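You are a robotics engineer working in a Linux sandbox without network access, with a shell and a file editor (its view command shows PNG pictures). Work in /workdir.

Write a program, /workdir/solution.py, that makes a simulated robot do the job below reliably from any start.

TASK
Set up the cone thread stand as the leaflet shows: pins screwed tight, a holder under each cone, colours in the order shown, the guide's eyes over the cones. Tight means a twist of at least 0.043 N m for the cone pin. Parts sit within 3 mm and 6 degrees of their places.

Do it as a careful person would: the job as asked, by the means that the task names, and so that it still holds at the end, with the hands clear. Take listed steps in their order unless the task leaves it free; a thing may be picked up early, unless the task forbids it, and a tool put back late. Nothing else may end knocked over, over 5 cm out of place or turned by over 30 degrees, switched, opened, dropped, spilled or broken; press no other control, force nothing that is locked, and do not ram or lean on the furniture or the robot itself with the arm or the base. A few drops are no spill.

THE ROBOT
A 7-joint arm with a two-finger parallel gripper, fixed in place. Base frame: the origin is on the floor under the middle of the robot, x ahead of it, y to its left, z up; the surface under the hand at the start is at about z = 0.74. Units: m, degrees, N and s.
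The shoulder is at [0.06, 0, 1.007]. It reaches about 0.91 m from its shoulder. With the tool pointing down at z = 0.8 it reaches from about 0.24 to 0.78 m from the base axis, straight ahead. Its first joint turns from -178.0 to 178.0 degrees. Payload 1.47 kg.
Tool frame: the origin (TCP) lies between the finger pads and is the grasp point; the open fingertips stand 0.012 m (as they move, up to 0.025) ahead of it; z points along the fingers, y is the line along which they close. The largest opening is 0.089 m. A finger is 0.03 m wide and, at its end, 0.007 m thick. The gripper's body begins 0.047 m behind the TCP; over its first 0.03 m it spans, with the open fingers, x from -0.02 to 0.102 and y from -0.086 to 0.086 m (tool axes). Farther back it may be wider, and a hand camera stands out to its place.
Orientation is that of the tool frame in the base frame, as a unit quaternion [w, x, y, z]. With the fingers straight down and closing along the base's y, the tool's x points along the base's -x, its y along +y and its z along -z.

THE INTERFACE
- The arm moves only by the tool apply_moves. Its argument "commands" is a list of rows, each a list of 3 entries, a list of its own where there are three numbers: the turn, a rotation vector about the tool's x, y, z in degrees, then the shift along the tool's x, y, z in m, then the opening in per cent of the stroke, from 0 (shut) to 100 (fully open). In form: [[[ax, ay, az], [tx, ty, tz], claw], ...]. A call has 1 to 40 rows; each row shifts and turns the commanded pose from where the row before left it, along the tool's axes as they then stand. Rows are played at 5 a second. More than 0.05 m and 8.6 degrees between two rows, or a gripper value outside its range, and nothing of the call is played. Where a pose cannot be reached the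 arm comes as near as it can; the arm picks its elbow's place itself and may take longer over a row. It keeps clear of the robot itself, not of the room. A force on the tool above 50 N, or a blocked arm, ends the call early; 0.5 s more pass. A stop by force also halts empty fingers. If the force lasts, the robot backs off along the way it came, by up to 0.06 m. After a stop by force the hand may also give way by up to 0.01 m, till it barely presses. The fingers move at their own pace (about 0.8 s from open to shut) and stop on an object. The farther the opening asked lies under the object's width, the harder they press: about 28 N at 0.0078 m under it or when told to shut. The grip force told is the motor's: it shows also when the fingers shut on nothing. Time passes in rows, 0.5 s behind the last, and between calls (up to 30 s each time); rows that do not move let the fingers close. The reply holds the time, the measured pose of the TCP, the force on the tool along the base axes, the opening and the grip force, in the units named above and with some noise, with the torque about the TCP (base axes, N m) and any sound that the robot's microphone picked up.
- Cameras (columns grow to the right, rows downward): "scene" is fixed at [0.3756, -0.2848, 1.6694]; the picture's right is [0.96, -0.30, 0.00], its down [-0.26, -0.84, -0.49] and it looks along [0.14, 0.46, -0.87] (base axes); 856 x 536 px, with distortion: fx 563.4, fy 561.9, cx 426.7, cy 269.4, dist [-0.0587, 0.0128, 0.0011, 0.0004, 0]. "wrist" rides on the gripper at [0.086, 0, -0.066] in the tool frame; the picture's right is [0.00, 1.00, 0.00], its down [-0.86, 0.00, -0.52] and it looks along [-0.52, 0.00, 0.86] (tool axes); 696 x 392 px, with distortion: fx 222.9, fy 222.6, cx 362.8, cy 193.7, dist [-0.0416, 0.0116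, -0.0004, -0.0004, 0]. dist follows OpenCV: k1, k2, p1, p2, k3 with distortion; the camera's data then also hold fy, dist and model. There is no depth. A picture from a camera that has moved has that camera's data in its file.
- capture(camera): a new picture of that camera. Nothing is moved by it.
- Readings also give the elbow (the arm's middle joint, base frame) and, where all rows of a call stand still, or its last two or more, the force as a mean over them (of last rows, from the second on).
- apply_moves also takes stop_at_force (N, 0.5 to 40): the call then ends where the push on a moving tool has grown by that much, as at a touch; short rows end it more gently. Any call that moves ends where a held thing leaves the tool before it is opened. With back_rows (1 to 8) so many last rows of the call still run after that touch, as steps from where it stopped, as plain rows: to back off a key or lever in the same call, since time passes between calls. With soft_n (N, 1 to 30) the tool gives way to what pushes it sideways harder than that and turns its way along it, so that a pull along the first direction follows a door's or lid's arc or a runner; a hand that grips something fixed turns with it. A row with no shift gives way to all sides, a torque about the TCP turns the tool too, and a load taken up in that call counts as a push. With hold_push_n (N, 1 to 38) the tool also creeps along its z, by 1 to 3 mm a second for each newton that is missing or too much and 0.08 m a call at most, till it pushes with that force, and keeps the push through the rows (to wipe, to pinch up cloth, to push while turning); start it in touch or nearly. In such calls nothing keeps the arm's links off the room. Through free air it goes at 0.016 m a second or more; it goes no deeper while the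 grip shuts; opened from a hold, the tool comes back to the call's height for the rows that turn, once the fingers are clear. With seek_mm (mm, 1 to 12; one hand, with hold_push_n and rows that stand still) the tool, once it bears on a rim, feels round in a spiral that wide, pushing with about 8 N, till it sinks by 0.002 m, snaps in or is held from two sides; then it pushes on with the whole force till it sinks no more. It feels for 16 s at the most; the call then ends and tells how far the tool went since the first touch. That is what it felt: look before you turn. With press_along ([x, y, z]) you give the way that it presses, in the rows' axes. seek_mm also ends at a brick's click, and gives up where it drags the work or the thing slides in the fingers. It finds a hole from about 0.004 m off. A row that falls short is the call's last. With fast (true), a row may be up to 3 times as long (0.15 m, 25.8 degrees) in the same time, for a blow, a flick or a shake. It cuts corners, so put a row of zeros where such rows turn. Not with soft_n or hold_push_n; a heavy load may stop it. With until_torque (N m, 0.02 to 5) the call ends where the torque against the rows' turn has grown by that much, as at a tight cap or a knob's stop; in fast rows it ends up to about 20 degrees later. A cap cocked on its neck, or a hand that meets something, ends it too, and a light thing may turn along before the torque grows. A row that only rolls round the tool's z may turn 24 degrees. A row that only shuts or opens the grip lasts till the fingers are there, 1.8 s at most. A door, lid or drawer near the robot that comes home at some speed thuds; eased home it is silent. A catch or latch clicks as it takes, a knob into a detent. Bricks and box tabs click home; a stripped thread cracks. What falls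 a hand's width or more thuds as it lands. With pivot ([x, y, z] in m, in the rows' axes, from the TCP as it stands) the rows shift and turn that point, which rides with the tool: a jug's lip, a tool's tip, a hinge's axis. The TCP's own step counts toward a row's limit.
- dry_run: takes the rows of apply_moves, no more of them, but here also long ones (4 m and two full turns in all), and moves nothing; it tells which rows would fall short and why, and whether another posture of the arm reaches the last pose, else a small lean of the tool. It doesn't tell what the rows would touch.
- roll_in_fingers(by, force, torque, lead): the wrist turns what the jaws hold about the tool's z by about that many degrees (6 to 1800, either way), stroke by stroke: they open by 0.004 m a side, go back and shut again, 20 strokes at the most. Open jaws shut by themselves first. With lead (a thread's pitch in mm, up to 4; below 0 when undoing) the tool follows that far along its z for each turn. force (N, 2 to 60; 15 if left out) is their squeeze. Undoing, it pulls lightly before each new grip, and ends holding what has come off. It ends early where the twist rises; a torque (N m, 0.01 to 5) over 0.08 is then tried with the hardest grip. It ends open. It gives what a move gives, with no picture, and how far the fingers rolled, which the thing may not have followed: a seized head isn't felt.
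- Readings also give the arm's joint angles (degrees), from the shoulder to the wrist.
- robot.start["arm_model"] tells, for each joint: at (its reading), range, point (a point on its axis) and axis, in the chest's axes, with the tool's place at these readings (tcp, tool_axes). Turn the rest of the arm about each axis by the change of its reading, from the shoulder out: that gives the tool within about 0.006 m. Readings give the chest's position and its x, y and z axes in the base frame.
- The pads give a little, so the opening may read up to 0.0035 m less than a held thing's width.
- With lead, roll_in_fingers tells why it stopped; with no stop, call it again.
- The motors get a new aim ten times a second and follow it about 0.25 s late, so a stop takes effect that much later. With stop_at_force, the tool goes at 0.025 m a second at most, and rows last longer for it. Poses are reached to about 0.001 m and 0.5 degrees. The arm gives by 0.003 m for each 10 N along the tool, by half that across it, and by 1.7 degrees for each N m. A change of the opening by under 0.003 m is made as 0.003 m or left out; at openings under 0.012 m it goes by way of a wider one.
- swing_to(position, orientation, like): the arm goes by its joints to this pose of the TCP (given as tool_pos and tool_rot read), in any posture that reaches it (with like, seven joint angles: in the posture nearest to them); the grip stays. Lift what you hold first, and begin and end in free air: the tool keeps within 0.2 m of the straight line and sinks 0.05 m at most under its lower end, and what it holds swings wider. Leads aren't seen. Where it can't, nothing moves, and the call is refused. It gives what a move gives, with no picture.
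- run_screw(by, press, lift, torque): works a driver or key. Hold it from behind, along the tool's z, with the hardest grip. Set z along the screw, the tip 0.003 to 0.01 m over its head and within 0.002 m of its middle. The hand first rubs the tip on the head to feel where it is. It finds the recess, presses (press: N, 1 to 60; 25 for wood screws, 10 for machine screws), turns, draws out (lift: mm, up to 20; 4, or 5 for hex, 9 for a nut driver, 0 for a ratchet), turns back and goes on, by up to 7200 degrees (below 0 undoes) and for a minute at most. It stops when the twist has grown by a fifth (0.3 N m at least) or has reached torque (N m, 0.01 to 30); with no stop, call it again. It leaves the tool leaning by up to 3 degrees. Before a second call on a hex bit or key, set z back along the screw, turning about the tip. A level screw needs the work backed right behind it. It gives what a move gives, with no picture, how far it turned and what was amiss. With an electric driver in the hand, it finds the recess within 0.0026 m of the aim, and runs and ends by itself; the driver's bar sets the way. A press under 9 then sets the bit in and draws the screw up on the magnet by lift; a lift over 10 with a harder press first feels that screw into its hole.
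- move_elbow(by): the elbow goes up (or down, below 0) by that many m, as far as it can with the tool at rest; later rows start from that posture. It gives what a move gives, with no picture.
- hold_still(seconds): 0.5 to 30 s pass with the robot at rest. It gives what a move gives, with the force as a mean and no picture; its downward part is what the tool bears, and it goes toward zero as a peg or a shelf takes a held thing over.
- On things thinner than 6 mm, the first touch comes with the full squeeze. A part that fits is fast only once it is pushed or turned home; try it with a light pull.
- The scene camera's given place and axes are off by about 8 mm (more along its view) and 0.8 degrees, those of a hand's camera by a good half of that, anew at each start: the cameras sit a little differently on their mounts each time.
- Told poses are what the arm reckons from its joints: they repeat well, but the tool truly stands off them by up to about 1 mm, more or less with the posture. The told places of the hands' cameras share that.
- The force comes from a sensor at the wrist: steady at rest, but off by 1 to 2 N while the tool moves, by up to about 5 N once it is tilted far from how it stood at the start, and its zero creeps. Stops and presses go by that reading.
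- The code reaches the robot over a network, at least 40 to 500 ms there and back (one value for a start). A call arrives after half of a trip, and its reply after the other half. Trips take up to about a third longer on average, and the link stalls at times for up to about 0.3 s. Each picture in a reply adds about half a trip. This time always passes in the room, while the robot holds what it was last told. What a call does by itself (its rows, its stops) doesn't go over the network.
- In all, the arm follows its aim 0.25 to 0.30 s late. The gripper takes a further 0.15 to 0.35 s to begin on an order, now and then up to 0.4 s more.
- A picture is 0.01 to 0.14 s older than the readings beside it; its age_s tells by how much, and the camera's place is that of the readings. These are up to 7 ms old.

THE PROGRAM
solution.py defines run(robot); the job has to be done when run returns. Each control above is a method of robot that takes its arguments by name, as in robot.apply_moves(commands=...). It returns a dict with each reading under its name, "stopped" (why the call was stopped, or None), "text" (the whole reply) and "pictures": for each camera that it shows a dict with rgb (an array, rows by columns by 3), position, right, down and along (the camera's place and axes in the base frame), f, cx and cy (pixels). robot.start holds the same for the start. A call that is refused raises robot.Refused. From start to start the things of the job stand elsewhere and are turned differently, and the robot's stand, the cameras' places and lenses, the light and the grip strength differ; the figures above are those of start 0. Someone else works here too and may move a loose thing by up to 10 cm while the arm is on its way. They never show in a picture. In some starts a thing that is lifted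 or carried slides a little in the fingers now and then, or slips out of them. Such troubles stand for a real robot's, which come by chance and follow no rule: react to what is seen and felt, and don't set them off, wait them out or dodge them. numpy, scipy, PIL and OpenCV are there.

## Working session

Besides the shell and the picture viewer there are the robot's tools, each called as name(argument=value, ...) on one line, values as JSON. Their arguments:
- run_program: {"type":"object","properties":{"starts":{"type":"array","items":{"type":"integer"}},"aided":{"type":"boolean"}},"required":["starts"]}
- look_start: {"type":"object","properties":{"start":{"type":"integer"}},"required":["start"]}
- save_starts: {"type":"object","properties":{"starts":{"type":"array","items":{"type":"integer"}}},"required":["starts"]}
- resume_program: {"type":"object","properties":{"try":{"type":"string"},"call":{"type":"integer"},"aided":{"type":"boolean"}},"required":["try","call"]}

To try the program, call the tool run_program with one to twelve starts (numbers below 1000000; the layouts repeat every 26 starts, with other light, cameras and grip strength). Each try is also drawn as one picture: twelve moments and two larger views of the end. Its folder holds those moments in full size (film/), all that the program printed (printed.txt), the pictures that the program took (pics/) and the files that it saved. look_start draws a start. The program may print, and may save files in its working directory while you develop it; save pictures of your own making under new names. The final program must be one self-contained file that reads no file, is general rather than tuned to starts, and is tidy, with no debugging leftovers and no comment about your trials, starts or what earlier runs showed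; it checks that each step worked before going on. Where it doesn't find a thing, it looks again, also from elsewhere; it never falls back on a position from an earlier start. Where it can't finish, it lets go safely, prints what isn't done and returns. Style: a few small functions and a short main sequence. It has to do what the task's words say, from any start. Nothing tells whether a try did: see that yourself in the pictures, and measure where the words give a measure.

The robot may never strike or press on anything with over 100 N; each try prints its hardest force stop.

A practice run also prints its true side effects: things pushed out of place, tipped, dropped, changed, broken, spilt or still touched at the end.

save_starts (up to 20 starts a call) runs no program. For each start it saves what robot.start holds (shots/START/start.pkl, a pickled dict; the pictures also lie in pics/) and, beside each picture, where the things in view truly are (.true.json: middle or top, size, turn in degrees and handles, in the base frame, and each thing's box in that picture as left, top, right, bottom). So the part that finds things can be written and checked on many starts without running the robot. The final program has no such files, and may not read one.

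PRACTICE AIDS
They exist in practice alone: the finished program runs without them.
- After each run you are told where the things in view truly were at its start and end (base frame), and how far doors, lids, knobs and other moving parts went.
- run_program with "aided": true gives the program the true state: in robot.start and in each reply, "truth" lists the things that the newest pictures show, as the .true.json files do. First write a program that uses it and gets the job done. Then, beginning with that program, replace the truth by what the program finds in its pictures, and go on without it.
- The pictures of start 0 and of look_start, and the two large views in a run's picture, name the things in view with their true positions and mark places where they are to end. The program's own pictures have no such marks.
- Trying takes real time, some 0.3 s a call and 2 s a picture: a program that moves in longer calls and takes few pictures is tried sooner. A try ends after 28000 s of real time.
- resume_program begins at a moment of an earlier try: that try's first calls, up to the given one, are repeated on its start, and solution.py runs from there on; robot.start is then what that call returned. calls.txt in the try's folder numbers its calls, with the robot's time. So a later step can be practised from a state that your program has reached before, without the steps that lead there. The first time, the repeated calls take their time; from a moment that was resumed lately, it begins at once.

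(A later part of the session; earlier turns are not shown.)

View /workdir/tmp/a.png

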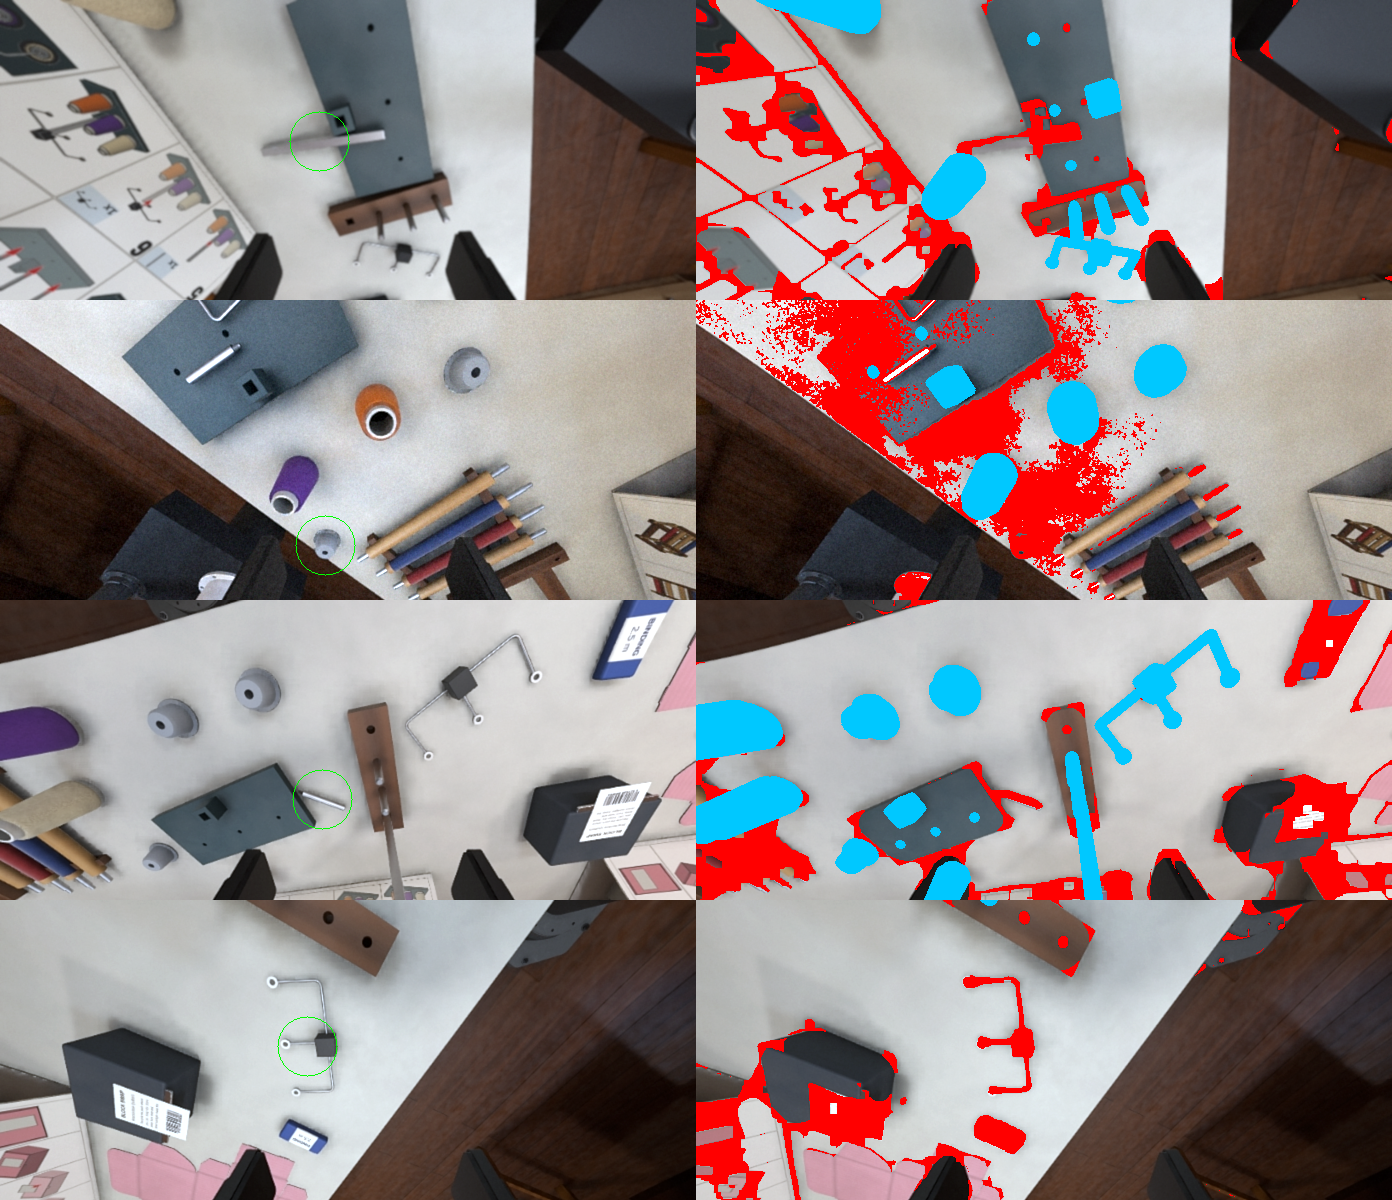

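```bash
cd /workdir && ls && wc -l src/*.py && cat src/p1_shapes.py
```

```text
__pycache__
build.sh
dev
lg.sh
mont.py
pics
runs
shots
solution.py
src
start0
tmp
  226 src/p1_shapes.py
  353 src/p2_vision.py
  173 src/p3_arm.py
  375 src/p4_task.py
 1127 total
"""Sets up the cone thread stand in the leaflet's order: pins, holders, cones, mast, guide.

Parts are found by fitting their outlines to the hand camera's pictures, and seated by touch.
Poses are 4x4 matrices in the base frame; shapes are written in mm, all else in m and degrees.
"""
from dataclasses import dataclass, field, replace
from functools import lru_cache
from itertools import groupby, product

import cv2
import numpy as np
from numpy.linalg import inv, norm
from scipy.spatial import ConvexHull
from scipy.spatial.transform import Rotation

MM = 0.001
TABLE = 0.74
UP = np.array([0.0, 0.0, 1.0])


class Trouble(Exception):
    """A step did not work out."""


# ---------------------------------------------------------------- poses

def frame(position=(0, 0, 0), yaw=0.0, pitch=0.0):
    pose = np.eye(4)
    pose[:3, :3] = Rotation.from_euler("ZY", [yaw, pitch], degrees=True).as_matrix()
    pose[:3, 3] = position
    return pose


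def nudge(change):
    """The pose given by three shifts and a rotation vector in radians."""
    pose = np.eye(4)
    pose[:3, :3] = cv2.Rodrigues(np.array(change[3:6], float))[0]
    pose[:3, 3] = change[:3]
    return pose


def apply(pose, points):
    return np.asarray(points) @ pose[:3, :3].T + pose[:3, 3]


def shifted(pose, by):
    return frame(by) @ pose


def bearing(vector):
    return np.degrees(np.arctan2(vector[1], vector[0]))


def wrap(angle):
    return (angle + 180) % 360 - 180


def unit(vectors):
    return vectors / (norm(vectors, axis=-1, keepdims=True) + 1e-12)


def close(a, b, distance, angle):
    return norm(a[:3, 3] - b[:3, 3]) < distance and np.trace(a[:3, :3].T @ b[:3, :3]) > 1 + 2 * np.cos(np.radians(angle))


def hand(position, heading, tilt=0.0):
    """A tool pose with a level closing line: the camera lies towards heading, the fingers lean that way by tilt."""
    return frame(position, heading, -tilt) @ np.diag([1.0, -1, -1, 1])


def heading_of(tool):
    return bearing(np.cross(UP, tool[:3, 1]))


def tilt_of(tool):
    return np.degrees(np.arctan2(tool[2, 0], -tool[2, 2]))


# ---------------------------------------------------------------- shapes

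def along_edges(edges, step):
    """Points about step apart on the edges, and the index of the edge that each lies on."""
    ends = np.cumsum(norm(edges[:, 1] - edges[:, 0], axis=1))
    at = np.arange(step / 2, ends[-1], step)
    index = np.searchsorted(ends, at)
    back = (ends[index] - at)[:, None] * unit(edges[index, 1] - edges[index, 0])
    return edges[index, 1] - back, index


class Solid:
    """A convex piece of a shape. A dark one is darker than what lies round it."""

    def __init__(self, corners, dark=False):
        self.corners, self.dark = np.array(corners, float) * MM, dark
        hull = ConvexHull(self.corners)
        self.planes = hull.equations
        self.faces = np.array([(a, b) for a, near in enumerate(hull.neighbors) for b in near if a < b])
        self.edges = self.corners[[np.intersect1d(*hull.simplices[pair]) for pair in self.faces]]

    def heights(self, points):
        return points @ self.planes[:, :3].T + self.planes[:, 3]

    def outline(self, eye, step):
        """Points on the silhouette seen from eye, with their directions along it and outwards."""
        facing = self.heights(eye)[self.faces] > 0
        edges = self.edges[facing[:, 0] != facing[:, 1]]
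        points, index = along_edges(edges, min(step, np.ptp(self.corners, axis=0).max() / 4))
        return points, unit(edges[index, 1] - edges[index, 0]), unit(points - self.corners.mean(0))

    def hides(self, eye, points, margin=0.0):
        """Whether the piece, grown by margin, lies between eye and each point."""
        near, far = self.heights(eye) - margin, self.heights(points) - margin
        cut = near / (near - far + 1e-15)
        enters, leaves = np.where(far < near, cut, 0).max(1), np.where(far > near, cut, 1).min(1)
        return np.maximum(enters, 0) < np.minimum(leaves, 1)


def turned(*rings, at=(0, 0), dark=False):
    """A round solid from (height, radius) pairs."""
    angles = np.radians(np.arange(0, 360, 12))
    return Solid([(at[0] + r * np.cos(a), at[1] + r * np.sin(a), z) for z, r in rings for a in angles], dark)


def boxy(*levels, dark=False):
    """A square-edged solid from (height, x range, y range) levels."""
    return Solid([(x, y, z) for z, xs, ys in levels for x in xs for y in ys], dark)


def block(xs, ys, zs, dark=False):
    return boxy(*[(z, xs, ys) for z in zs], dark=dark)


def disc(z, radius, at=(0, 0), dark=False):
    return turned((z, radius), (z + 0.05, radius), at=at, dark=dark)


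@dataclass(eq=False)
class Kind:
    """A kind of part, with its origin under its middle."""
    name: str
    solids: list
    marks: list = field(default_factory=list)       # its upper faces and the openings in them
    width: float = 0.0                              # where the fingers take it
    grip_level: float = 0.0                         # how far down on it the fingers reach
    square: bool = False

    def __post_init__(self):
        points = np.vstack([along_edges(solid.edges, 3 * MM)[0] for solid in self.solids])
        self.cloud = points[np.unique(np.round(points / (8 * MM)), axis=0, return_index=True)[1]]
        self.height = max(solid.corners[:, 2].max() for solid in self.solids)


HOLES = [(-80, -19), (0, -19), (80, -19)]           # on the base, left to right with the socket behind
SOCKET = (0, 41)
RACK_PINS = [(-70, 0), (-25, 0), (20, 0)]
RACK_MAST = (70, 0)

BASE = Kind("base", [block((-125, 125), (-61, 61), (3.4, 18), True), block((-13.5, 13.5), (27.5, 54.5), (18, 48))],
            [disc(18, 3.3, at, True) for at in HOLES] + [block((-6.3, 6.3), (34.7, 47.3), (48, 48.05), True)],
            width=0.026, grip_level=0.024, square=True)
RACK = Kind("rack", [block((-95, 100), (-25, 25), (0, 27.5), True)], square=True)
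PIN = Kind("pin", [turned((9, 5), (78.5, 5), (81.5, 3.1)), turned((0, 3), (9, 3))], [disc(81.5, 3.1)],
           width=0.010, grip_level=0.046)
HOLDER = Kind("holder", [turned((4, 20.4), (34.2, 15.2)), turned((0, 26), (4, 26))],
              [disc(34.2, 5.1, dark=True), disc(34.2, 15.2)], width=0.039, grip_level=0.011)
CONE = Kind("cone", [turned((5, 25), (10, 28), (86.5, 20.6), (91, 16)), turned((0, 23), (99.5, 14.8))],
            [disc(99.5, 11.9, dark=True)], width=0.043, grip_level=0.070)
MAST = Kind("mast", [block((-5.9, 5.9), (-5.9, 5.9), (0, 180))], [block((-5.9, 5.9), (-5.9, 5.9), (180, 180.05))],
            width=0.012, grip_level=0.145, square=True)
FULL_RACK = Kind("rack", RACK.solids + [turned((25, 5), (82.5, 5), (85.5, 3.1), at=at) for at in RACK_PINS]
                 + [block((64.1, 75.9), (-5.9, 5.9), (25, 184))], square=True)
GUIDE = Kind("guide", [block((-13, 13), (-13, 13), (0, 26), True), block((-80, 80), (-1.8, 1.8), (0.2, 3.8))]
             + [block((x - 1.8, x + 1.8), (-53, 0), (0.2, 3.8)) for x in (-80, 0, 80)]
             + [turned((0, 7), (4, 7), at=(x, -60)) for x in (-80, 0, 80)],
             width=0.026, grip_level=0.007, square=True)


@dataclass(eq=False)
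class Part:
    kind: Kind
    pose: np.ndarray
    colour: str = ""
    carrier: object = None                          # the rack or the base, if the part stands in one
    seen: float = 0.0                               # the share of it that was in view
    score: float = 0.0                              # how well it matched there

    @property
    def position(self):
        return self.pose[:3, 3]

    @property
    def middle(self):
        return apply(self.pose, UP * self.kind.height / 2)

    @property
    def yaw(self):
        return bearing(self.pose[:3, 0])

    @property
    def cloud(self):
        return apply(self.pose, self.kind.cloud)

    def spot(self, at, height):
        """The pose of a place on this part, given in mm."""
        return self.pose @ frame(np.array([*at, height]) * MM)


def finger_reach(opening):
    """How far the fingertips stand ahead of the TCP."""
    return 0.055 * np.sqrt(1 - (opening / 0.11 - 0.148) ** 2) - 0.0295


@lru_cache(maxsize=None)
def hand_solids(opening_mm):
    """The gripper and its camera in the tool frame; the camera's own pieces come last."""
    half, tip = opening_mm / 2, finger_reach(opening_mm * MM) / MM
    solids = [boxy((-47, (-20, 20), (-50, 50)), (-100, (-31, 31), (-57, 57)), (-150, (-40, 40), (-48, 48)),
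                   (-250, (-42, 42), (-42, 42))), block((-57, -28), (-22, 22), (-128, -76))]
    for side in (-1, 1):
        y = side * (half + np.array([0, 7, 13, 24]))
        knuckle = side * np.array([35, 62 + 0.27 * opening_mm])
        solids += [boxy((tip, (-15, 15), y[:2]), (tip - 20, (-15, 15), y[[0, 2]]), (tip - 52, (-15, 15), y[[0, 2]])),
                   boxy((tip - 36, (-13, 13), y[[1, 3]]), (tip - 55, (-13, 13), y[[0, 3]]),
                        (-62, (-13, 13), knuckle), (-90, (-13, 13), knuckle))]
    return solids + [boxy((-92, (72, 104), (-18, 18)), (-54, (72, 104), (-18, 18))),
                     boxy((-125, (25, 45), (-6, 6)), (-80, (72, 90), (-6, 6)))]
```

```bash
cd /workdir && cat src/p2_vision.py
```

```text
# ---------------------------------------------------------------- pictures

COLOURS = ["cream", "purple", "orange"]             # the leaflet's order
TONES = {           # ranges of lightness (the table's is 1), of red over blue, and of both over green
    "teal": [(0.22, 0.72), (-0.5, -0.08), (-0.14, 0.02)],
    "brown": [(0.25, 0.72), (0.1, 0.7), (0.02, 0.16)],
    "grey": [(0.55, 1.2), (-0.35, -0.03), (-0.04, 0.07)],
    "slate": [(0.1, 0.62), (-0.45, 0.08), (-0.05, 0.08)],
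    "dark": [(0, 0.55), (-2, 2), (-2, 2)],
    "cream": [(0.45, 1.15), (0.11, 0.5), (-0.1, 0.025)],
    "purple": [(0.1, 0.7), (-0.8, -0.05), (0.25, 0.9)],
    "orange": [(0.15, 0.8), (0.85, 1.9), (0.0, 0.35)],
}


def tone_maps(rgb):
    red, green, blue = np.moveaxis(cv2.GaussianBlur(rgb, None, 0.6), 2, 0)
    light = (red + green + blue) / 3
    traits = light, (red - blue) / (light + 0.05), ((red + blue) / 2 - green) / (light + 0.05)
    maps = {tone: np.all([(low <= trait) & (trait <= high) for trait, (low, high) in zip(traits, ranges)], axis=0)
            for tone, ranges in TONES.items()}
    maps["thread"] = np.any([maps[colour] for colour in COLOURS], axis=0)
    maps["edge"] = cv2.morphologyEx(light, cv2.MORPH_GRADIENT, np.ones((5, 5))) > 0.1
    ground = cv2.medianBlur(np.clip(light * 160, 0, 255).astype(np.uint8), 33) / 160
    maps["thin"] = cv2.morphologyEx(np.uint8(abs(light - ground) > 0.11), cv2.MORPH_CLOSE, np.ones((7, 7))) > 0
    return {**maps, **{"not " + tone: ~found for tone, found in maps.items()}}


class View:
    """A picture of the hand camera; mount corrects the camera's told place."""

    def __init__(self, picture, tool, opening, mount):
        self.tool, self.opening, self.mount = tool, opening, mount
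        self.told = frame(picture["position"])
        self.told[:3, :3] = Rotation.from_matrix(np.c_[picture["right"], picture["down"], picture["along"]]).as_matrix()
        self.focal, self.centre = np.array([picture["f"], picture["fy"]]), np.array([picture["cx"], picture["cy"]])
        self.dist = picture["dist"]
        rgb = picture["rgb"].astype(np.float32)
        light = rgb.min(2)
        self.rgb = rgb / np.median(rgb[light > 0.7 * np.percentile(light, 97)], axis=0)
        self.tones = {tone: np.pad(found, 1) for tone, found in tone_maps(self.rgb).items()}

    @property
    def pose(self):
        return self.told @ self.mount

    @property
    def eye(self):
        return self.pose[:3, 3]

    def project(self, points):
        local = apply(inv(self.pose), points)
        x, y = np.moveaxis(local[..., :2] / np.maximum(local[..., 2:], 1e-3), -1, 0)
        k1, k2, p1, p2, k3 = self.dist
        r = np.minimum(x * x + y * y, 9)
        return np.stack([x * k + 2 * p1 * x * y + p2 * (r + 2 * x * x),
                         y * k + 2 * p2 * x * y + p1 * (r + 2 * y * y)], -1) * self.focal + self.centre

    def sample(self, pixels, image=None):
        image = self.rgb if image is None else image
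        return cv2.remap(image, pixels.astype(np.float32), None, cv2.INTER_CUBIC, borderMode=cv2.BORDER_REPLICATE)

    def read(self, chart, points):
        """What a chart of the picture, with a border of one pixel, holds where the points lie."""
        pixels = np.clip(self.project(points) + 1.5, 0, np.array(chart.shape[::-1]) - 1).astype(int)
        return chart[pixels[..., 1], pixels[..., 0]]

    def shares(self, tone, points, places, yaw):
        """For each place, the share of the points (mm from it, turned by yaw) that show the tone."""
        return self.read(self.tones[tone], places[:, None] + apply(frame(yaw=yaw), points) * MM).mean(1)

    def evidence(self, tone, parts):
        """A chart that is 1 where the tone shows, -1 where it doesn't, and 0 where one of the parts is."""
        chart = self.tones[tone].astype(np.int8) - self.tones["not " + tone]
        for part in parts:
            for solid in part.kind.solids[part.kind in (BASE, RACK):] + part.kind.marks:
                hull = cv2.convexHull(np.int32(self.project(apply(part.pose, solid.corners)) + 1.5))
                cv2.polylines(cv2.fillConvexPoly(chart, hull, 0), [hull], True, 0, 5)
        return chart

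    def points_on(self, pixels, heights):
        """The points at these heights that the pixels show."""
        rays = cv2.undistortPoints((pixels - self.centre) / self.focal, np.eye(3), np.array(self.dist, float))[:, 0]
        rays = np.c_[rays, np.ones(len(rays))] @ self.pose[:3, :3].T
        return self.eye + rays * ((heights - self.eye[2]) / np.minimum(rays[:, 2], -0.1))[:, None]

    def sees(self, points, parts=(), margin=1.5 * MM):
        """Whether each point is in the picture, and hidden neither by the hand nor by the parts."""
        pixels = self.project(points)
        seen = ((pixels > 3) & (pixels < np.array(self.rgb.shape[1::-1]) - 4)).all(1)
        screens = [(self.tool, hand_solids(round(self.opening / MM))[:-2])]
        for pose, solids in screens + [(part.pose, part.kind.solids) for part in parts]:
            eye, local = apply(inv(pose), self.eye), apply(inv(pose), points)
            for solid in solids:
                seen[seen] = ~solid.hides(eye, local[seen], margin)
        return seen


# ---------------------------------------------------------------- fitting outlines

def outline(view, part, others):
    """The part's visible outline: points and directions on the part, normals in the picture, and which are dark."""
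    kind, eye, found = part.kind, apply(inv(part.pose), view.eye), []
    for solid in kind.solids + kind.marks:
        points, along, outward = solid.outline(eye, 2.5 * norm(eye - solid.corners.mean(0)) / view.focal[0])
        free = np.ones(len(points), bool)
        for other in kind.solids:
            if other is not solid:
                free &= ~other.hides(eye, points, -0.2 * MM)
        found.append(np.c_[points, along, outward, np.full(len(points), solid.dark)][free])
    found = np.vstack(found)
    found = found[view.sees(apply(part.pose, found[:, :3]), others)]
    pixels, ahead, beside = (view.project(apply(part.pose, found[:, :3] + 0.1 * MM * way))
                             for way in (0, found[:, 3:6], found[:, 6:9]))
    normals = unit((ahead - pixels)[:, ::-1] * [1, -1])
    normals *= np.sign(((beside - pixels) * normals).sum(1))[:, None]
    return found[:, :3], pixels, normals, found[:, 9] > 0


def match_edges(view, part, others, reach):
    """For each visible outline point, the clearest edge within reach pixels across it, and its contrast."""
    points, pixels, normals, dark = outline(view, part, others)
    if not len(points):
        return points, pixels, normals, np.zeros(0), dark
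    steps = np.arange(-reach - 1, reach + 1.1, 0.5)
    profile = view.sample(pixels[:, None] + steps[:, None] * normals[:, None])
    rise = (profile[:, 2:] - profile[:, :-2]) / np.sqrt(0.1 + profile.mean((1, 2), keepdims=True))
    slope = np.where(dark[:, None], rise.mean(2), norm(rise, axis=2) / np.sqrt(3))
    before, at, after = slope[:, :-2], slope[:, 1:-1], slope[:, 2:]
    peaks = np.where((at >= before) & (at > after), at, 0)
    best = np.arange(len(points)), (peaks / (1 + (steps[2:-2] / reach) ** 2)).argmax(1)
    offset = steps[2:-2][best[1]] + np.clip(0.25 * (before - after) / (before - 2 * at + after - 1e-9), -0.3, 0.3)[best]
    return points, pixels + offset[:, None] * normals, normals, peaks[best], dark


def misfit(view, pose, edges):
    points, pixels, normals = edges[:3]
    return ((view.project(apply(pose, points)) - pixels) * normals).sum(1)


def agreement(view, part, others=()):
    """The share of the part's visible outline that lies on an edge running its way."""
    _, pixels, normals, contrast, dark = edges = match_edges(view, part, others, 3)
    if not len(pixels):
        return 0.0
    ways = np.stack([normals, -normals, normals[:, ::-1] * [1, -1], normals[:, ::-1] * [-1, 1]], 1)
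    tones = view.sample(pixels[:, None] + 0.7 * ways)
    across, along = norm(tones[:, ::2] - tones[:, 1::2], axis=2).T
    on_edge = (abs(misfit(view, part.pose, edges)) < 1.2) & (contrast > 0.03) & (along < 0.45 * across)
    shares = [on_edge[group].sum() / (group.sum() + 2) for group in (dark, ~dark) if group.sum() > 3]
    return np.prod(shares) ** (1 / len(shares)) if shares else 0.0


def adjust(place, spread, views, parts, others=(), reaches=(8, 5, 3, 2, 2)):
    """Finds the numbers, expected within spread of zero, for which place(numbers) lays the parts on their edges."""
    numbers, spread = np.zeros(len(spread)), np.array(spread)
    for reach in reaches:
        place(numbers * spread)
        matches = [(view, part, match_edges(view, part, [p for p in (*parts, *others) if p is not part], reach))
                   for view in views for part in parts]
        trust = np.minimum(np.concatenate([edges[3] for *_, edges in matches]) / 0.08, 1) ** 2

        def misfits(trial):
            place(trial * spread)
            return np.concatenate([misfit(view, part.pose, edges) for view, part, edges in matches])

        now = misfits(numbers)
        slopes = np.transpose([(misfits(numbers + 0.01 * way) - now) / 0.01 for way in np.eye(len(spread))])
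        step = np.zeros(len(spread))
        for tolerance in np.geomspace(reach, reach / 5, 6):
            weighted = slopes.T * trust / (1 + ((now + slopes @ step) / tolerance) ** 2)
            step = -np.linalg.solve(weighted @ slopes + np.eye(len(spread)), weighted @ now + numbers)
        numbers += step
    place(numbers * spread)
    return numbers * spread


def refine(views, part, spread, others=(), axes=None, **options):
    """The part, moved onto its edges by shifts and turns about axes of the size of spread (mm and degrees)."""
    part, start = replace(part), part.pose
    axes = frame(part.position) if axes is None else axes

    def place(change):
        part.pose = axes @ nudge(change) @ inv(axes) @ start

    adjust(place, np.r_[np.multiply(spread[:3], MM), np.radians(spread[3:])], views, [part], others, **options)
    return part


# ---------------------------------------------------------------- finding parts

def ring(radius, z, count=12):
    return [(radius * np.cos(a), radius * np.sin(a), z) for a in np.arange(count) * 2 * np.pi / count]


def border(x, y, z):
    return [(u * x, v * y, z) for u in (-1, -0.5, 0, 0.5, 1) for v in (-1, 0, 1) if max(abs(u), abs(v)) == 1]


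CLEAR = 0.38                                        # the agreement above which a part counts as seen
WIRES = [(x, y, 3) for x in (-80, 0, 80) for y in (-60, -35)] + [(x, 0, 3) for x in (-75, -45, 45, 75)]
LOOKS = {           # steps of place (mm) and yaw; then tones, the points that should show them, and what share must
    BASE: (6, 6, [("teal", [(0, 0, 18), (30, 0, 18), (-30, 0, 18)], 0.6), ("teal", border(115, 51, 18), 0.7),
                  ("not teal", border(140, 77, 10), 0.7)]),
    FULL_RACK: (5, 6, [("brown", border(45, 16, 25), 0.5), ("brown", border(86, 16, 25), 0.6),
                       ("not brown", border(112, 45, 12), 0.7), ("not dark", border(112, 45, 12), 0.5)]),
    HOLDER: (2.5, 360, [("dark", [(0, 0, 34)], 1), ("grey", ring(10.5, 34), 0.8), ("dark", ring(2, 34, 4), 0.5)]),
    CONE: (3, 360, [("thread", ring(23, 14, 6), 0.3), ("not thread", ring(7, 99), 0.7), ("edge", ring(12, 99), 0.7),
                    ("dark", ring(6, 99), 0), ("thread", ring(23, 14), 0.3), ("not thread", ring(45, 10), 0.4)]),
    GUIDE: (3, 3, [("slate", ring(8, 26, 6), 0.8), ("not dark", ring(36, 10), 0.6), ("edge", WIRES, 0.7),
                   ("not edge", [(x, y, 0) for x in (-40, 40) for y in (-30, -60, 25)], 0.5)]),
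}


def guesses(view, kind):
    """Poses on the table, likeliest first, at which the picture has the kind's tones."""
    step, turn, probes = LOOKS[kind]
    side = np.arange(-0.5, 0.5, step * MM)
    places = np.stack(np.meshgrid(side + view.eye[0], side + view.eye[1], TABLE), -1).reshape(-1, 3)
    places = places[view.shares(*probes[0][:2], places, 0) >= probes[0][2]]
    found = []
    for yaw in range(0, 360, turn):
        left, score = places, np.zeros(len(places))
        for tone, points, needed in probes[1:]:
            share = view.shares(tone, points, left, yaw)
            left, score = left[share >= needed], (score + share)[share >= needed]
        found += [(-s, *place, yaw) for s, place in zip(score, left)]
    found = np.array(sorted(found)).reshape(-1, 5)
    poses = []
    while len(found) and len(poses) < 8:
        near = (norm(found[:, 1:3] - found[0, 1:3], axis=1) < 0.02) & (abs(wrap(found[:, 4] - found[0, 4])) < 30)
        best = found[near & (found[:, 0] == found[0, 0])]
        poses.append(frame(best[:, 1:4].mean(0), found[0, 4] + wrap(best[:, 4] - found[0, 4]).mean()))
        found = found[~near]
    return poses


def sighted(view, part, others=(), slack=5):
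    """The part as it stands in the picture within about slack mm of where it was thought to be, and how clearly."""
    part = refine([view], part, (slack, slack, 0, 0, 0, 0.8 * slack * part.kind.square), others)
    part.seen = view.sees(part.cloud, others).mean()
    part.score = agreement(view, part, others)
    return part


def locate(kind, views, others=()):
    """The parts of this kind that stand on the table, the clearest first."""
    found = [sighted(view, Part(kind, pose), slack=8) for view in views for pose in guesses(view, kind)]
    found = sorted((part for part in found if part.score > CLEAR), key=lambda part: -part.score * part.seen)
    backed = []
    for part in distinct(found, 0.008, 8)[:10]:
        again = [sighted(view, part, others) for view in views]
        backing = [(other.score - CLEAR) * other.seen for other in again]
        best = again[np.argmax(backing)]
        best.score = max(backing) + sum(backing)
        if kind is CONE:
            best.colour = max(COLOURS, key=lambda tone: sum(
                view.shares(tone, ring(23, 14) + ring(20, 50), best.position[None], 0) for view in views))
        backed += [best] * int(best.score > 0.05)
    return distinct(sorted(backed, key=lambda part: -part.score), 0.04, 180)


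def distinct(parts, apart, turn):
    """The parts without those that lie within apart (m) and turn (degrees) of an earlier one."""
    kept = []
    for part in parts:
        if all(norm(part.middle - other.middle) > apart or (part.kind.square and not close(part.pose, other.pose, 1, turn))
               for other in kept):
            kept.append(part)
    return kept


def spine(*heights):
    return [(0, 0, z) for z in heights]


BODIES = {          # a tone, points within the part that show it from all sides, and points round it
    PIN: ("thin", spine(*range(12, 80, 6)), ring(14, 25, 4) + ring(14, 65, 4) + spine(-6, -12, 88, 94)),
    MAST: ("thin", spine(*range(5, 180, 14)), ring(18, 45, 4) + ring(18, 135, 4) + spine(-8, -16, 188, 196)),
    HOLDER: ("grey", ring(23, 2, 8) + ring(12, 31, 6), ring(33, 0, 8) + ring(25, 36, 6) + spine(-10, 46)),
    CONE: ("", ring(21, 14, 8) + ring(16, 82, 6), ring(36, 10, 8) + ring(29, 85, 6) + spine(-10, 108)),
    GUIDE: ("thin", WIRES + ring(9, 22, 4), [(x, y, 0) for x in (-100, -40, 40, 100) for y in (-30, -60, 25)]),
}


def tumbles(part, views, others):
    """Poses in any attitude, likeliest first, in which the part fills its tone in all the pictures."""
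    tone, inner, outer = BODIES[part.kind]
    charts, random = [view.evidence(tone or part.colour, others) for view in views], np.random.default_rng(0)
    middle = np.mean(inner, 0) * MM
    inner, outer = np.array(inner) * MM - middle, np.array(outer) * MM - middle

    def support(points):
        return sum(view.read(chart, points) for view, chart in zip(views, charts))

    def scores(places, turns):
        inside, outside = (places[:, None] + points @ turns.inv().as_matrix() for points in (inner, outer))
        sunk = np.maximum(TABLE + 2 * MM - inside[..., 2].min(1), 0)
        return support(inside).mean(1) - 0.5 * support(outside).mean(1) - 150 * sunk

    count = 40000
    places = np.vstack([view.points_on(random.choice(np.argwhere(chart.T == chart.max()) - 1.0, count),
                                       TABLE + 0.21 * random.random(count) ** 2) for view, chart in zip(views, charts)])
    levels, turns = support(places), Rotation.random(count, random_state=0)
    places = random.choice(places[levels >= min(levels.max(), 2)], count) - turns.apply(random.choice(inner, count))
    for kept, spread in ((2000, 8), (1000, 6), (500, 5), (300, 4), (200, 3), (200, 2), (200, 1.5)):
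        for _ in range(6):
            best = np.argsort(-scores(places, turns))[:kept]
            places, turns = places[best], turns[best]
            jolts = random.normal(0, spread * MM, (2, kept, 3))
            tried = places + jolts[0], Rotation.from_rotvec(jolts[1] / abs(inner).max()) * turns
            better = scores(*tried) > scores(places, turns)
            places[better], turns[better] = tried[0][better], tried[1][better]
    best = np.argsort(-scores(places, turns))
    return [nudge(change) for change in np.c_[places - turns.apply(middle), turns.as_rotvec()][best]]


def laid(kind, pose):
    """The pose, made plumb where it nearly is; a part that is alike all round is rolled so that its y is level."""
    axis = pose[:3, 2]
    lean = np.degrees(np.arccos(np.clip(axis[2], -1, 1)))
    if lean < 5:
        return frame(pose[:3, 3], bearing(pose[:3, 0]))
    return pose if kind is GUIDE else frame(pose[:3, 3], bearing(axis), lean)


def locate_fallen(part, views, others):
    """The part wherever and however it lies or stands in the pictures, or None."""
    kind, found = part.kind, []
    for rough in distinct([replace(part, pose=pose) for pose in tumbles(part, views, others)], 0.012, 20)[:5]:
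        ends = [np.eye(4)] + [frame(UP * kind.height, 0, 180)] * (kind is not GUIDE)
        for pose in [rough.pose @ end @ frame(yaw=turn) for end in ends for turn in (0, 30, 60)[:3 if kind is MAST else 1]]:
            fit = refine(views, replace(part, pose=pose), (6, 6, 6, 8, 8, 8), others)
            shares = np.array([view.sees(fit.cloud, others).mean() for view in views])
            fit.score = shares @ [agreement(view, fit, others) for view in views] / max(shares.sum(), 1.5)
            found += [fit] * int(fit.cloud[:, 2].min() > TABLE - 0.006)
    return sorted(found, key=lambda fit: -fit.score)


def calibrate(views, base, others, reaches):
    """The correction of the camera's told place with which the base lies on its edges in all pictures."""
    start, mount = base.pose, views[-1].mount

    def place(change):
        base.pose = start @ nudge([*change[6:8], 0, 0, 0, change[8]])
        for view in views:
            view.mount = mount @ nudge(change)

    adjust(place, [6 * MM] * 3 + [0.015] * 3 + [15 * MM, 15 * MM, 0.03], views, [base], others, reaches)
    return views[-1].mount
```

```bash
cd /workdir && cat src/p3_arm.py
```

```text
# ---------------------------------------------------------------- reach and clearance

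SHOULDER = np.array([0.06, 0.0, 1.007])
UPPER_ARM, FOREARM, WRIST_OFFSET, HAND_LENGTH = 0.2977, 0.3512, 0.076, 0.247
FOREARM_KINK = np.radians(12.75)
STROKE = 0.089
PAD = 0.010                                         # from the fingertips to the middle of the grip
PITCH = 0.001                                       # of the pins' thread
CLUTTER = TABLE + 0.085                             # how high other things may stand round the parts
CRUISE = TABLE + 0.13                               # everything that moves stays above the standing cones


def azimuth(position):
    return bearing(position - SHOULDER)


def posture(tool):
    """For the arm with its elbow up: spare reach, elbow, wrist and the last joint's turn in degrees."""
    axis = tool[:3, 2]
    neck = tool[:3, 3] - HAND_LENGTH * axis
    forearm = inward = SHOULDER - neck
    for _ in range(4):
        side = unit(forearm - (forearm @ axis) * axis)
        side *= np.sign(side @ inward)
        wrist = neck + WRIST_OFFSET * side
        span, line = norm(wrist - SHOULDER), unit(wrist - SHOULDER)
        above = unit(UP - line[2] * line)
        bend = np.arccos(min(1.0, (FOREARM ** 2 + span ** 2 - UPPER_ARM ** 2) / (2 * FOREARM * span)))
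        forearm = np.cos(bend + FOREARM_KINK) * line - np.sin(bend + FOREARM_KINK) * above
    elbow = wrist - FOREARM * (np.cos(bend) * line - np.sin(bend) * above)
    return UPPER_ARM + FOREARM - span, elbow, wrist, bearing(-side @ tool[:3, :2])


def spare_reach(tool):
    spare, _, wrist, roll = posture(tool)
    return min(spare, norm((wrist - SHOULDER)[:2]) - 0.15) if abs(roll) < 155 else -1.0


def within_reach(tool):
    """The pose, drawn towards the robot as far as is needed."""
    inward = unit((SHOULDER - tool[:3, 3]) * [1, 1, 0])
    for _ in range(8):
        tool = shifted(tool, inward * max(0.0, 0.015 - posture(tool)[0]))
    return tool


def link_gap(points, a, b):
    share = np.clip((points - a) @ (b - a) / norm(b - a) ** 2, 0, 1)
    return norm(points - a - share[:, None] * (b - a), axis=1).min()


def clearance(tool, opening, cloud, load=None):
    """The least gap from hand, arm and load (a part posed in the tool frame) to the points of cloud."""
    _, elbow, wrist, _ = posture(tool)
    neck = tool[:3, 3] - HAND_LENGTH * tool[:3, 2]
    gaps = [0.1, link_gap(cloud, neck, wrist) - 0.06, link_gap(cloud, wrist, elbow) - 0.075, wrist[2] - TABLE - 0.06]
    local = apply(inv(tool), cloud)
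    local = local[norm(local, axis=1) < 0.3]
    solids = hand_solids(round(opening / MM))
    gaps += [apply(tool, solids[0].corners)[:, 2].min() - TABLE, apply(tool, solids[-2].corners)[:, 2].min() - CLUTTER]
    if len(local):
        gaps += [solid.heights(local).max(1).min() for solid in solids]
        if load:
            gaps += [solid.heights(apply(inv(load.pose), local)).max(1).min() for solid in load.kind.solids]
    return min(gaps)


def lowest_point(tool, opening, load=None):
    points = [solid.corners for solid in hand_solids(round(opening / MM))]
    if load:
        points.append(load.cloud)
    return apply(tool, np.vstack(points))[:, 2].min()


def arc(start, goal):
    """Poses a row apart from start to goal, round the shoulder and within the last joint's range."""
    def polar(tool):
        around = azimuth(tool[:3, 3])
        return np.array([around, norm(tool[:2, 3] - SHOULDER[:2]), tool[2, 3],
                         wrap(heading_of(tool) - around), tilt_of(tool)])
    a, b = polar(start), polar(goal)
    d = b - a
    length = norm([np.radians(d[0]) * max(a[1], b[1]), d[1], d[2]])
    count = int(max(length / 0.04, np.hypot(d[0] + d[3], d[4]) / 7.5)) + 1
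    poses = []
    for around, radius, z, turn, tilt in np.linspace(a, b, count + 1)[1:]:
        x, y = SHOULDER[:2] + radius * frame(yaw=around)[:2, 0]
        poses.append(hand([x, y, z], around + turn, tilt))
    return poses


def route(start, goal, opening, cloud, load=None):
    """The lowest way from start to goal that passes clear over everything."""
    for level in np.arange(CRUISE, TABLE + 0.27, 0.02):
        tops = [within_reach(shifted(end, UP * max(0.0, level - lowest_point(end, opening, load))))
                for end in (start, goal)]
        across = [within_reach(pose) for pose in arc(*tops)]
        if min(clearance(pose, opening, cloud, load) for pose in [tops[0]] + across) > 0.03:
            break
    return arc(start, tops[0]) + across + arc(tops[1], goal)


# ---------------------------------------------------------------- the arm

class Arm:
    """The robot, moved by absolute poses."""

    def __init__(self, robot):
        self.robot, self.state, self.claw = robot, robot.start, 100.0

    @property
    def tool(self):
        pose = frame(self.state["tool_pos"])
        pose[:3, :3] = Rotation.from_quat(np.roll(self.state["tool_rot"], -1)).as_matrix()
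        return pose

    @property
    def opening(self):
        return self.state["grip_width"]

    def still(self, count=1):
        return [[[0, 0, 0], [0, 0, 0], self.claw]] * count

    def play(self, rows, **options):
        """Plays the rows; returns why they were stopped, if so."""
        for first in range(0, len(rows), 40):
            self.state = self.robot.apply_moves(commands=rows[first:first + 40], **options)
            if self.state["stopped"]:
                return self.state["stopped"]
        return None

    def follow(self, poses, step=0.045, **options):
        """Goes through the poses and comes to rest; returns why it was stopped, if so."""
        rows, aim = [], self.tool
        for pose in poses:
            turn = Rotation.from_matrix(aim[:3, :3].T @ pose[:3, :3]).as_rotvec()
            shift = pose[:3, 3] - aim[:3, 3]
            count = int(max(norm(shift) / step, np.degrees(norm(turn)) / 8.4)) + 1
            for _ in range(count):
                change = np.r_[shift @ aim[:3, :3], turn] / count
                rows.append([np.degrees(change[3:]).tolist(), change[:3].tolist(), self.claw])
                aim = aim @ nudge(change)
        return self.play(rows + self.still(2), **options)

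    def wind(self, angle, tilt):
        """Turns clockwise about the plumb line through the pads, following the pins' thread."""
        count = int(np.ceil(abs(angle) / (8 if tilt else 20)))
        down, pads = -UP @ hand((0, 0, 0), 0, tilt)[:3, :3], UP * (finger_reach(PIN.width) - PAD)
        turn = np.round(down * angle / count, 6)
        shift = pads - Rotation.from_rotvec(turn, degrees=True).apply(pads) + turn / 360 * PITCH
        self.play([[turn.tolist(), shift.tolist(), self.claw]] * count + self.still(2))

    def twist(self, about):
        """The torque against a clockwise turn about the plumb line through a point."""
        return self.state["moment"][2] - np.cross(about - self.tool[:3, 3], self.state["ft_force"])[2]

    def grip(self, opening):
        self.claw = 100 * opening / STROKE
        self.play(self.still())

    def raise_elbow(self):
        if norm(self.state["elbow"] - posture(self.tool)[1]) > 0.04:
            self.state = self.robot.move_elbow(by=0.1)

    def swing(self, tool):
        """Goes to the pose by the joints, into the posture with the elbow up."""
        around = azimuth(tool[:3, 3])
        like = [around, 10, 0, 100, 0, 75, -wrap(heading_of(tool) - around)]
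        turn = np.roll(Rotation.from_matrix(tool[:3, :3]).as_quat(), 1)
        self.state = self.robot.swing_to(position=tool[:3, 3].tolist(), orientation=turn.tolist(), like=like)
        self.play(self.still(2))
```

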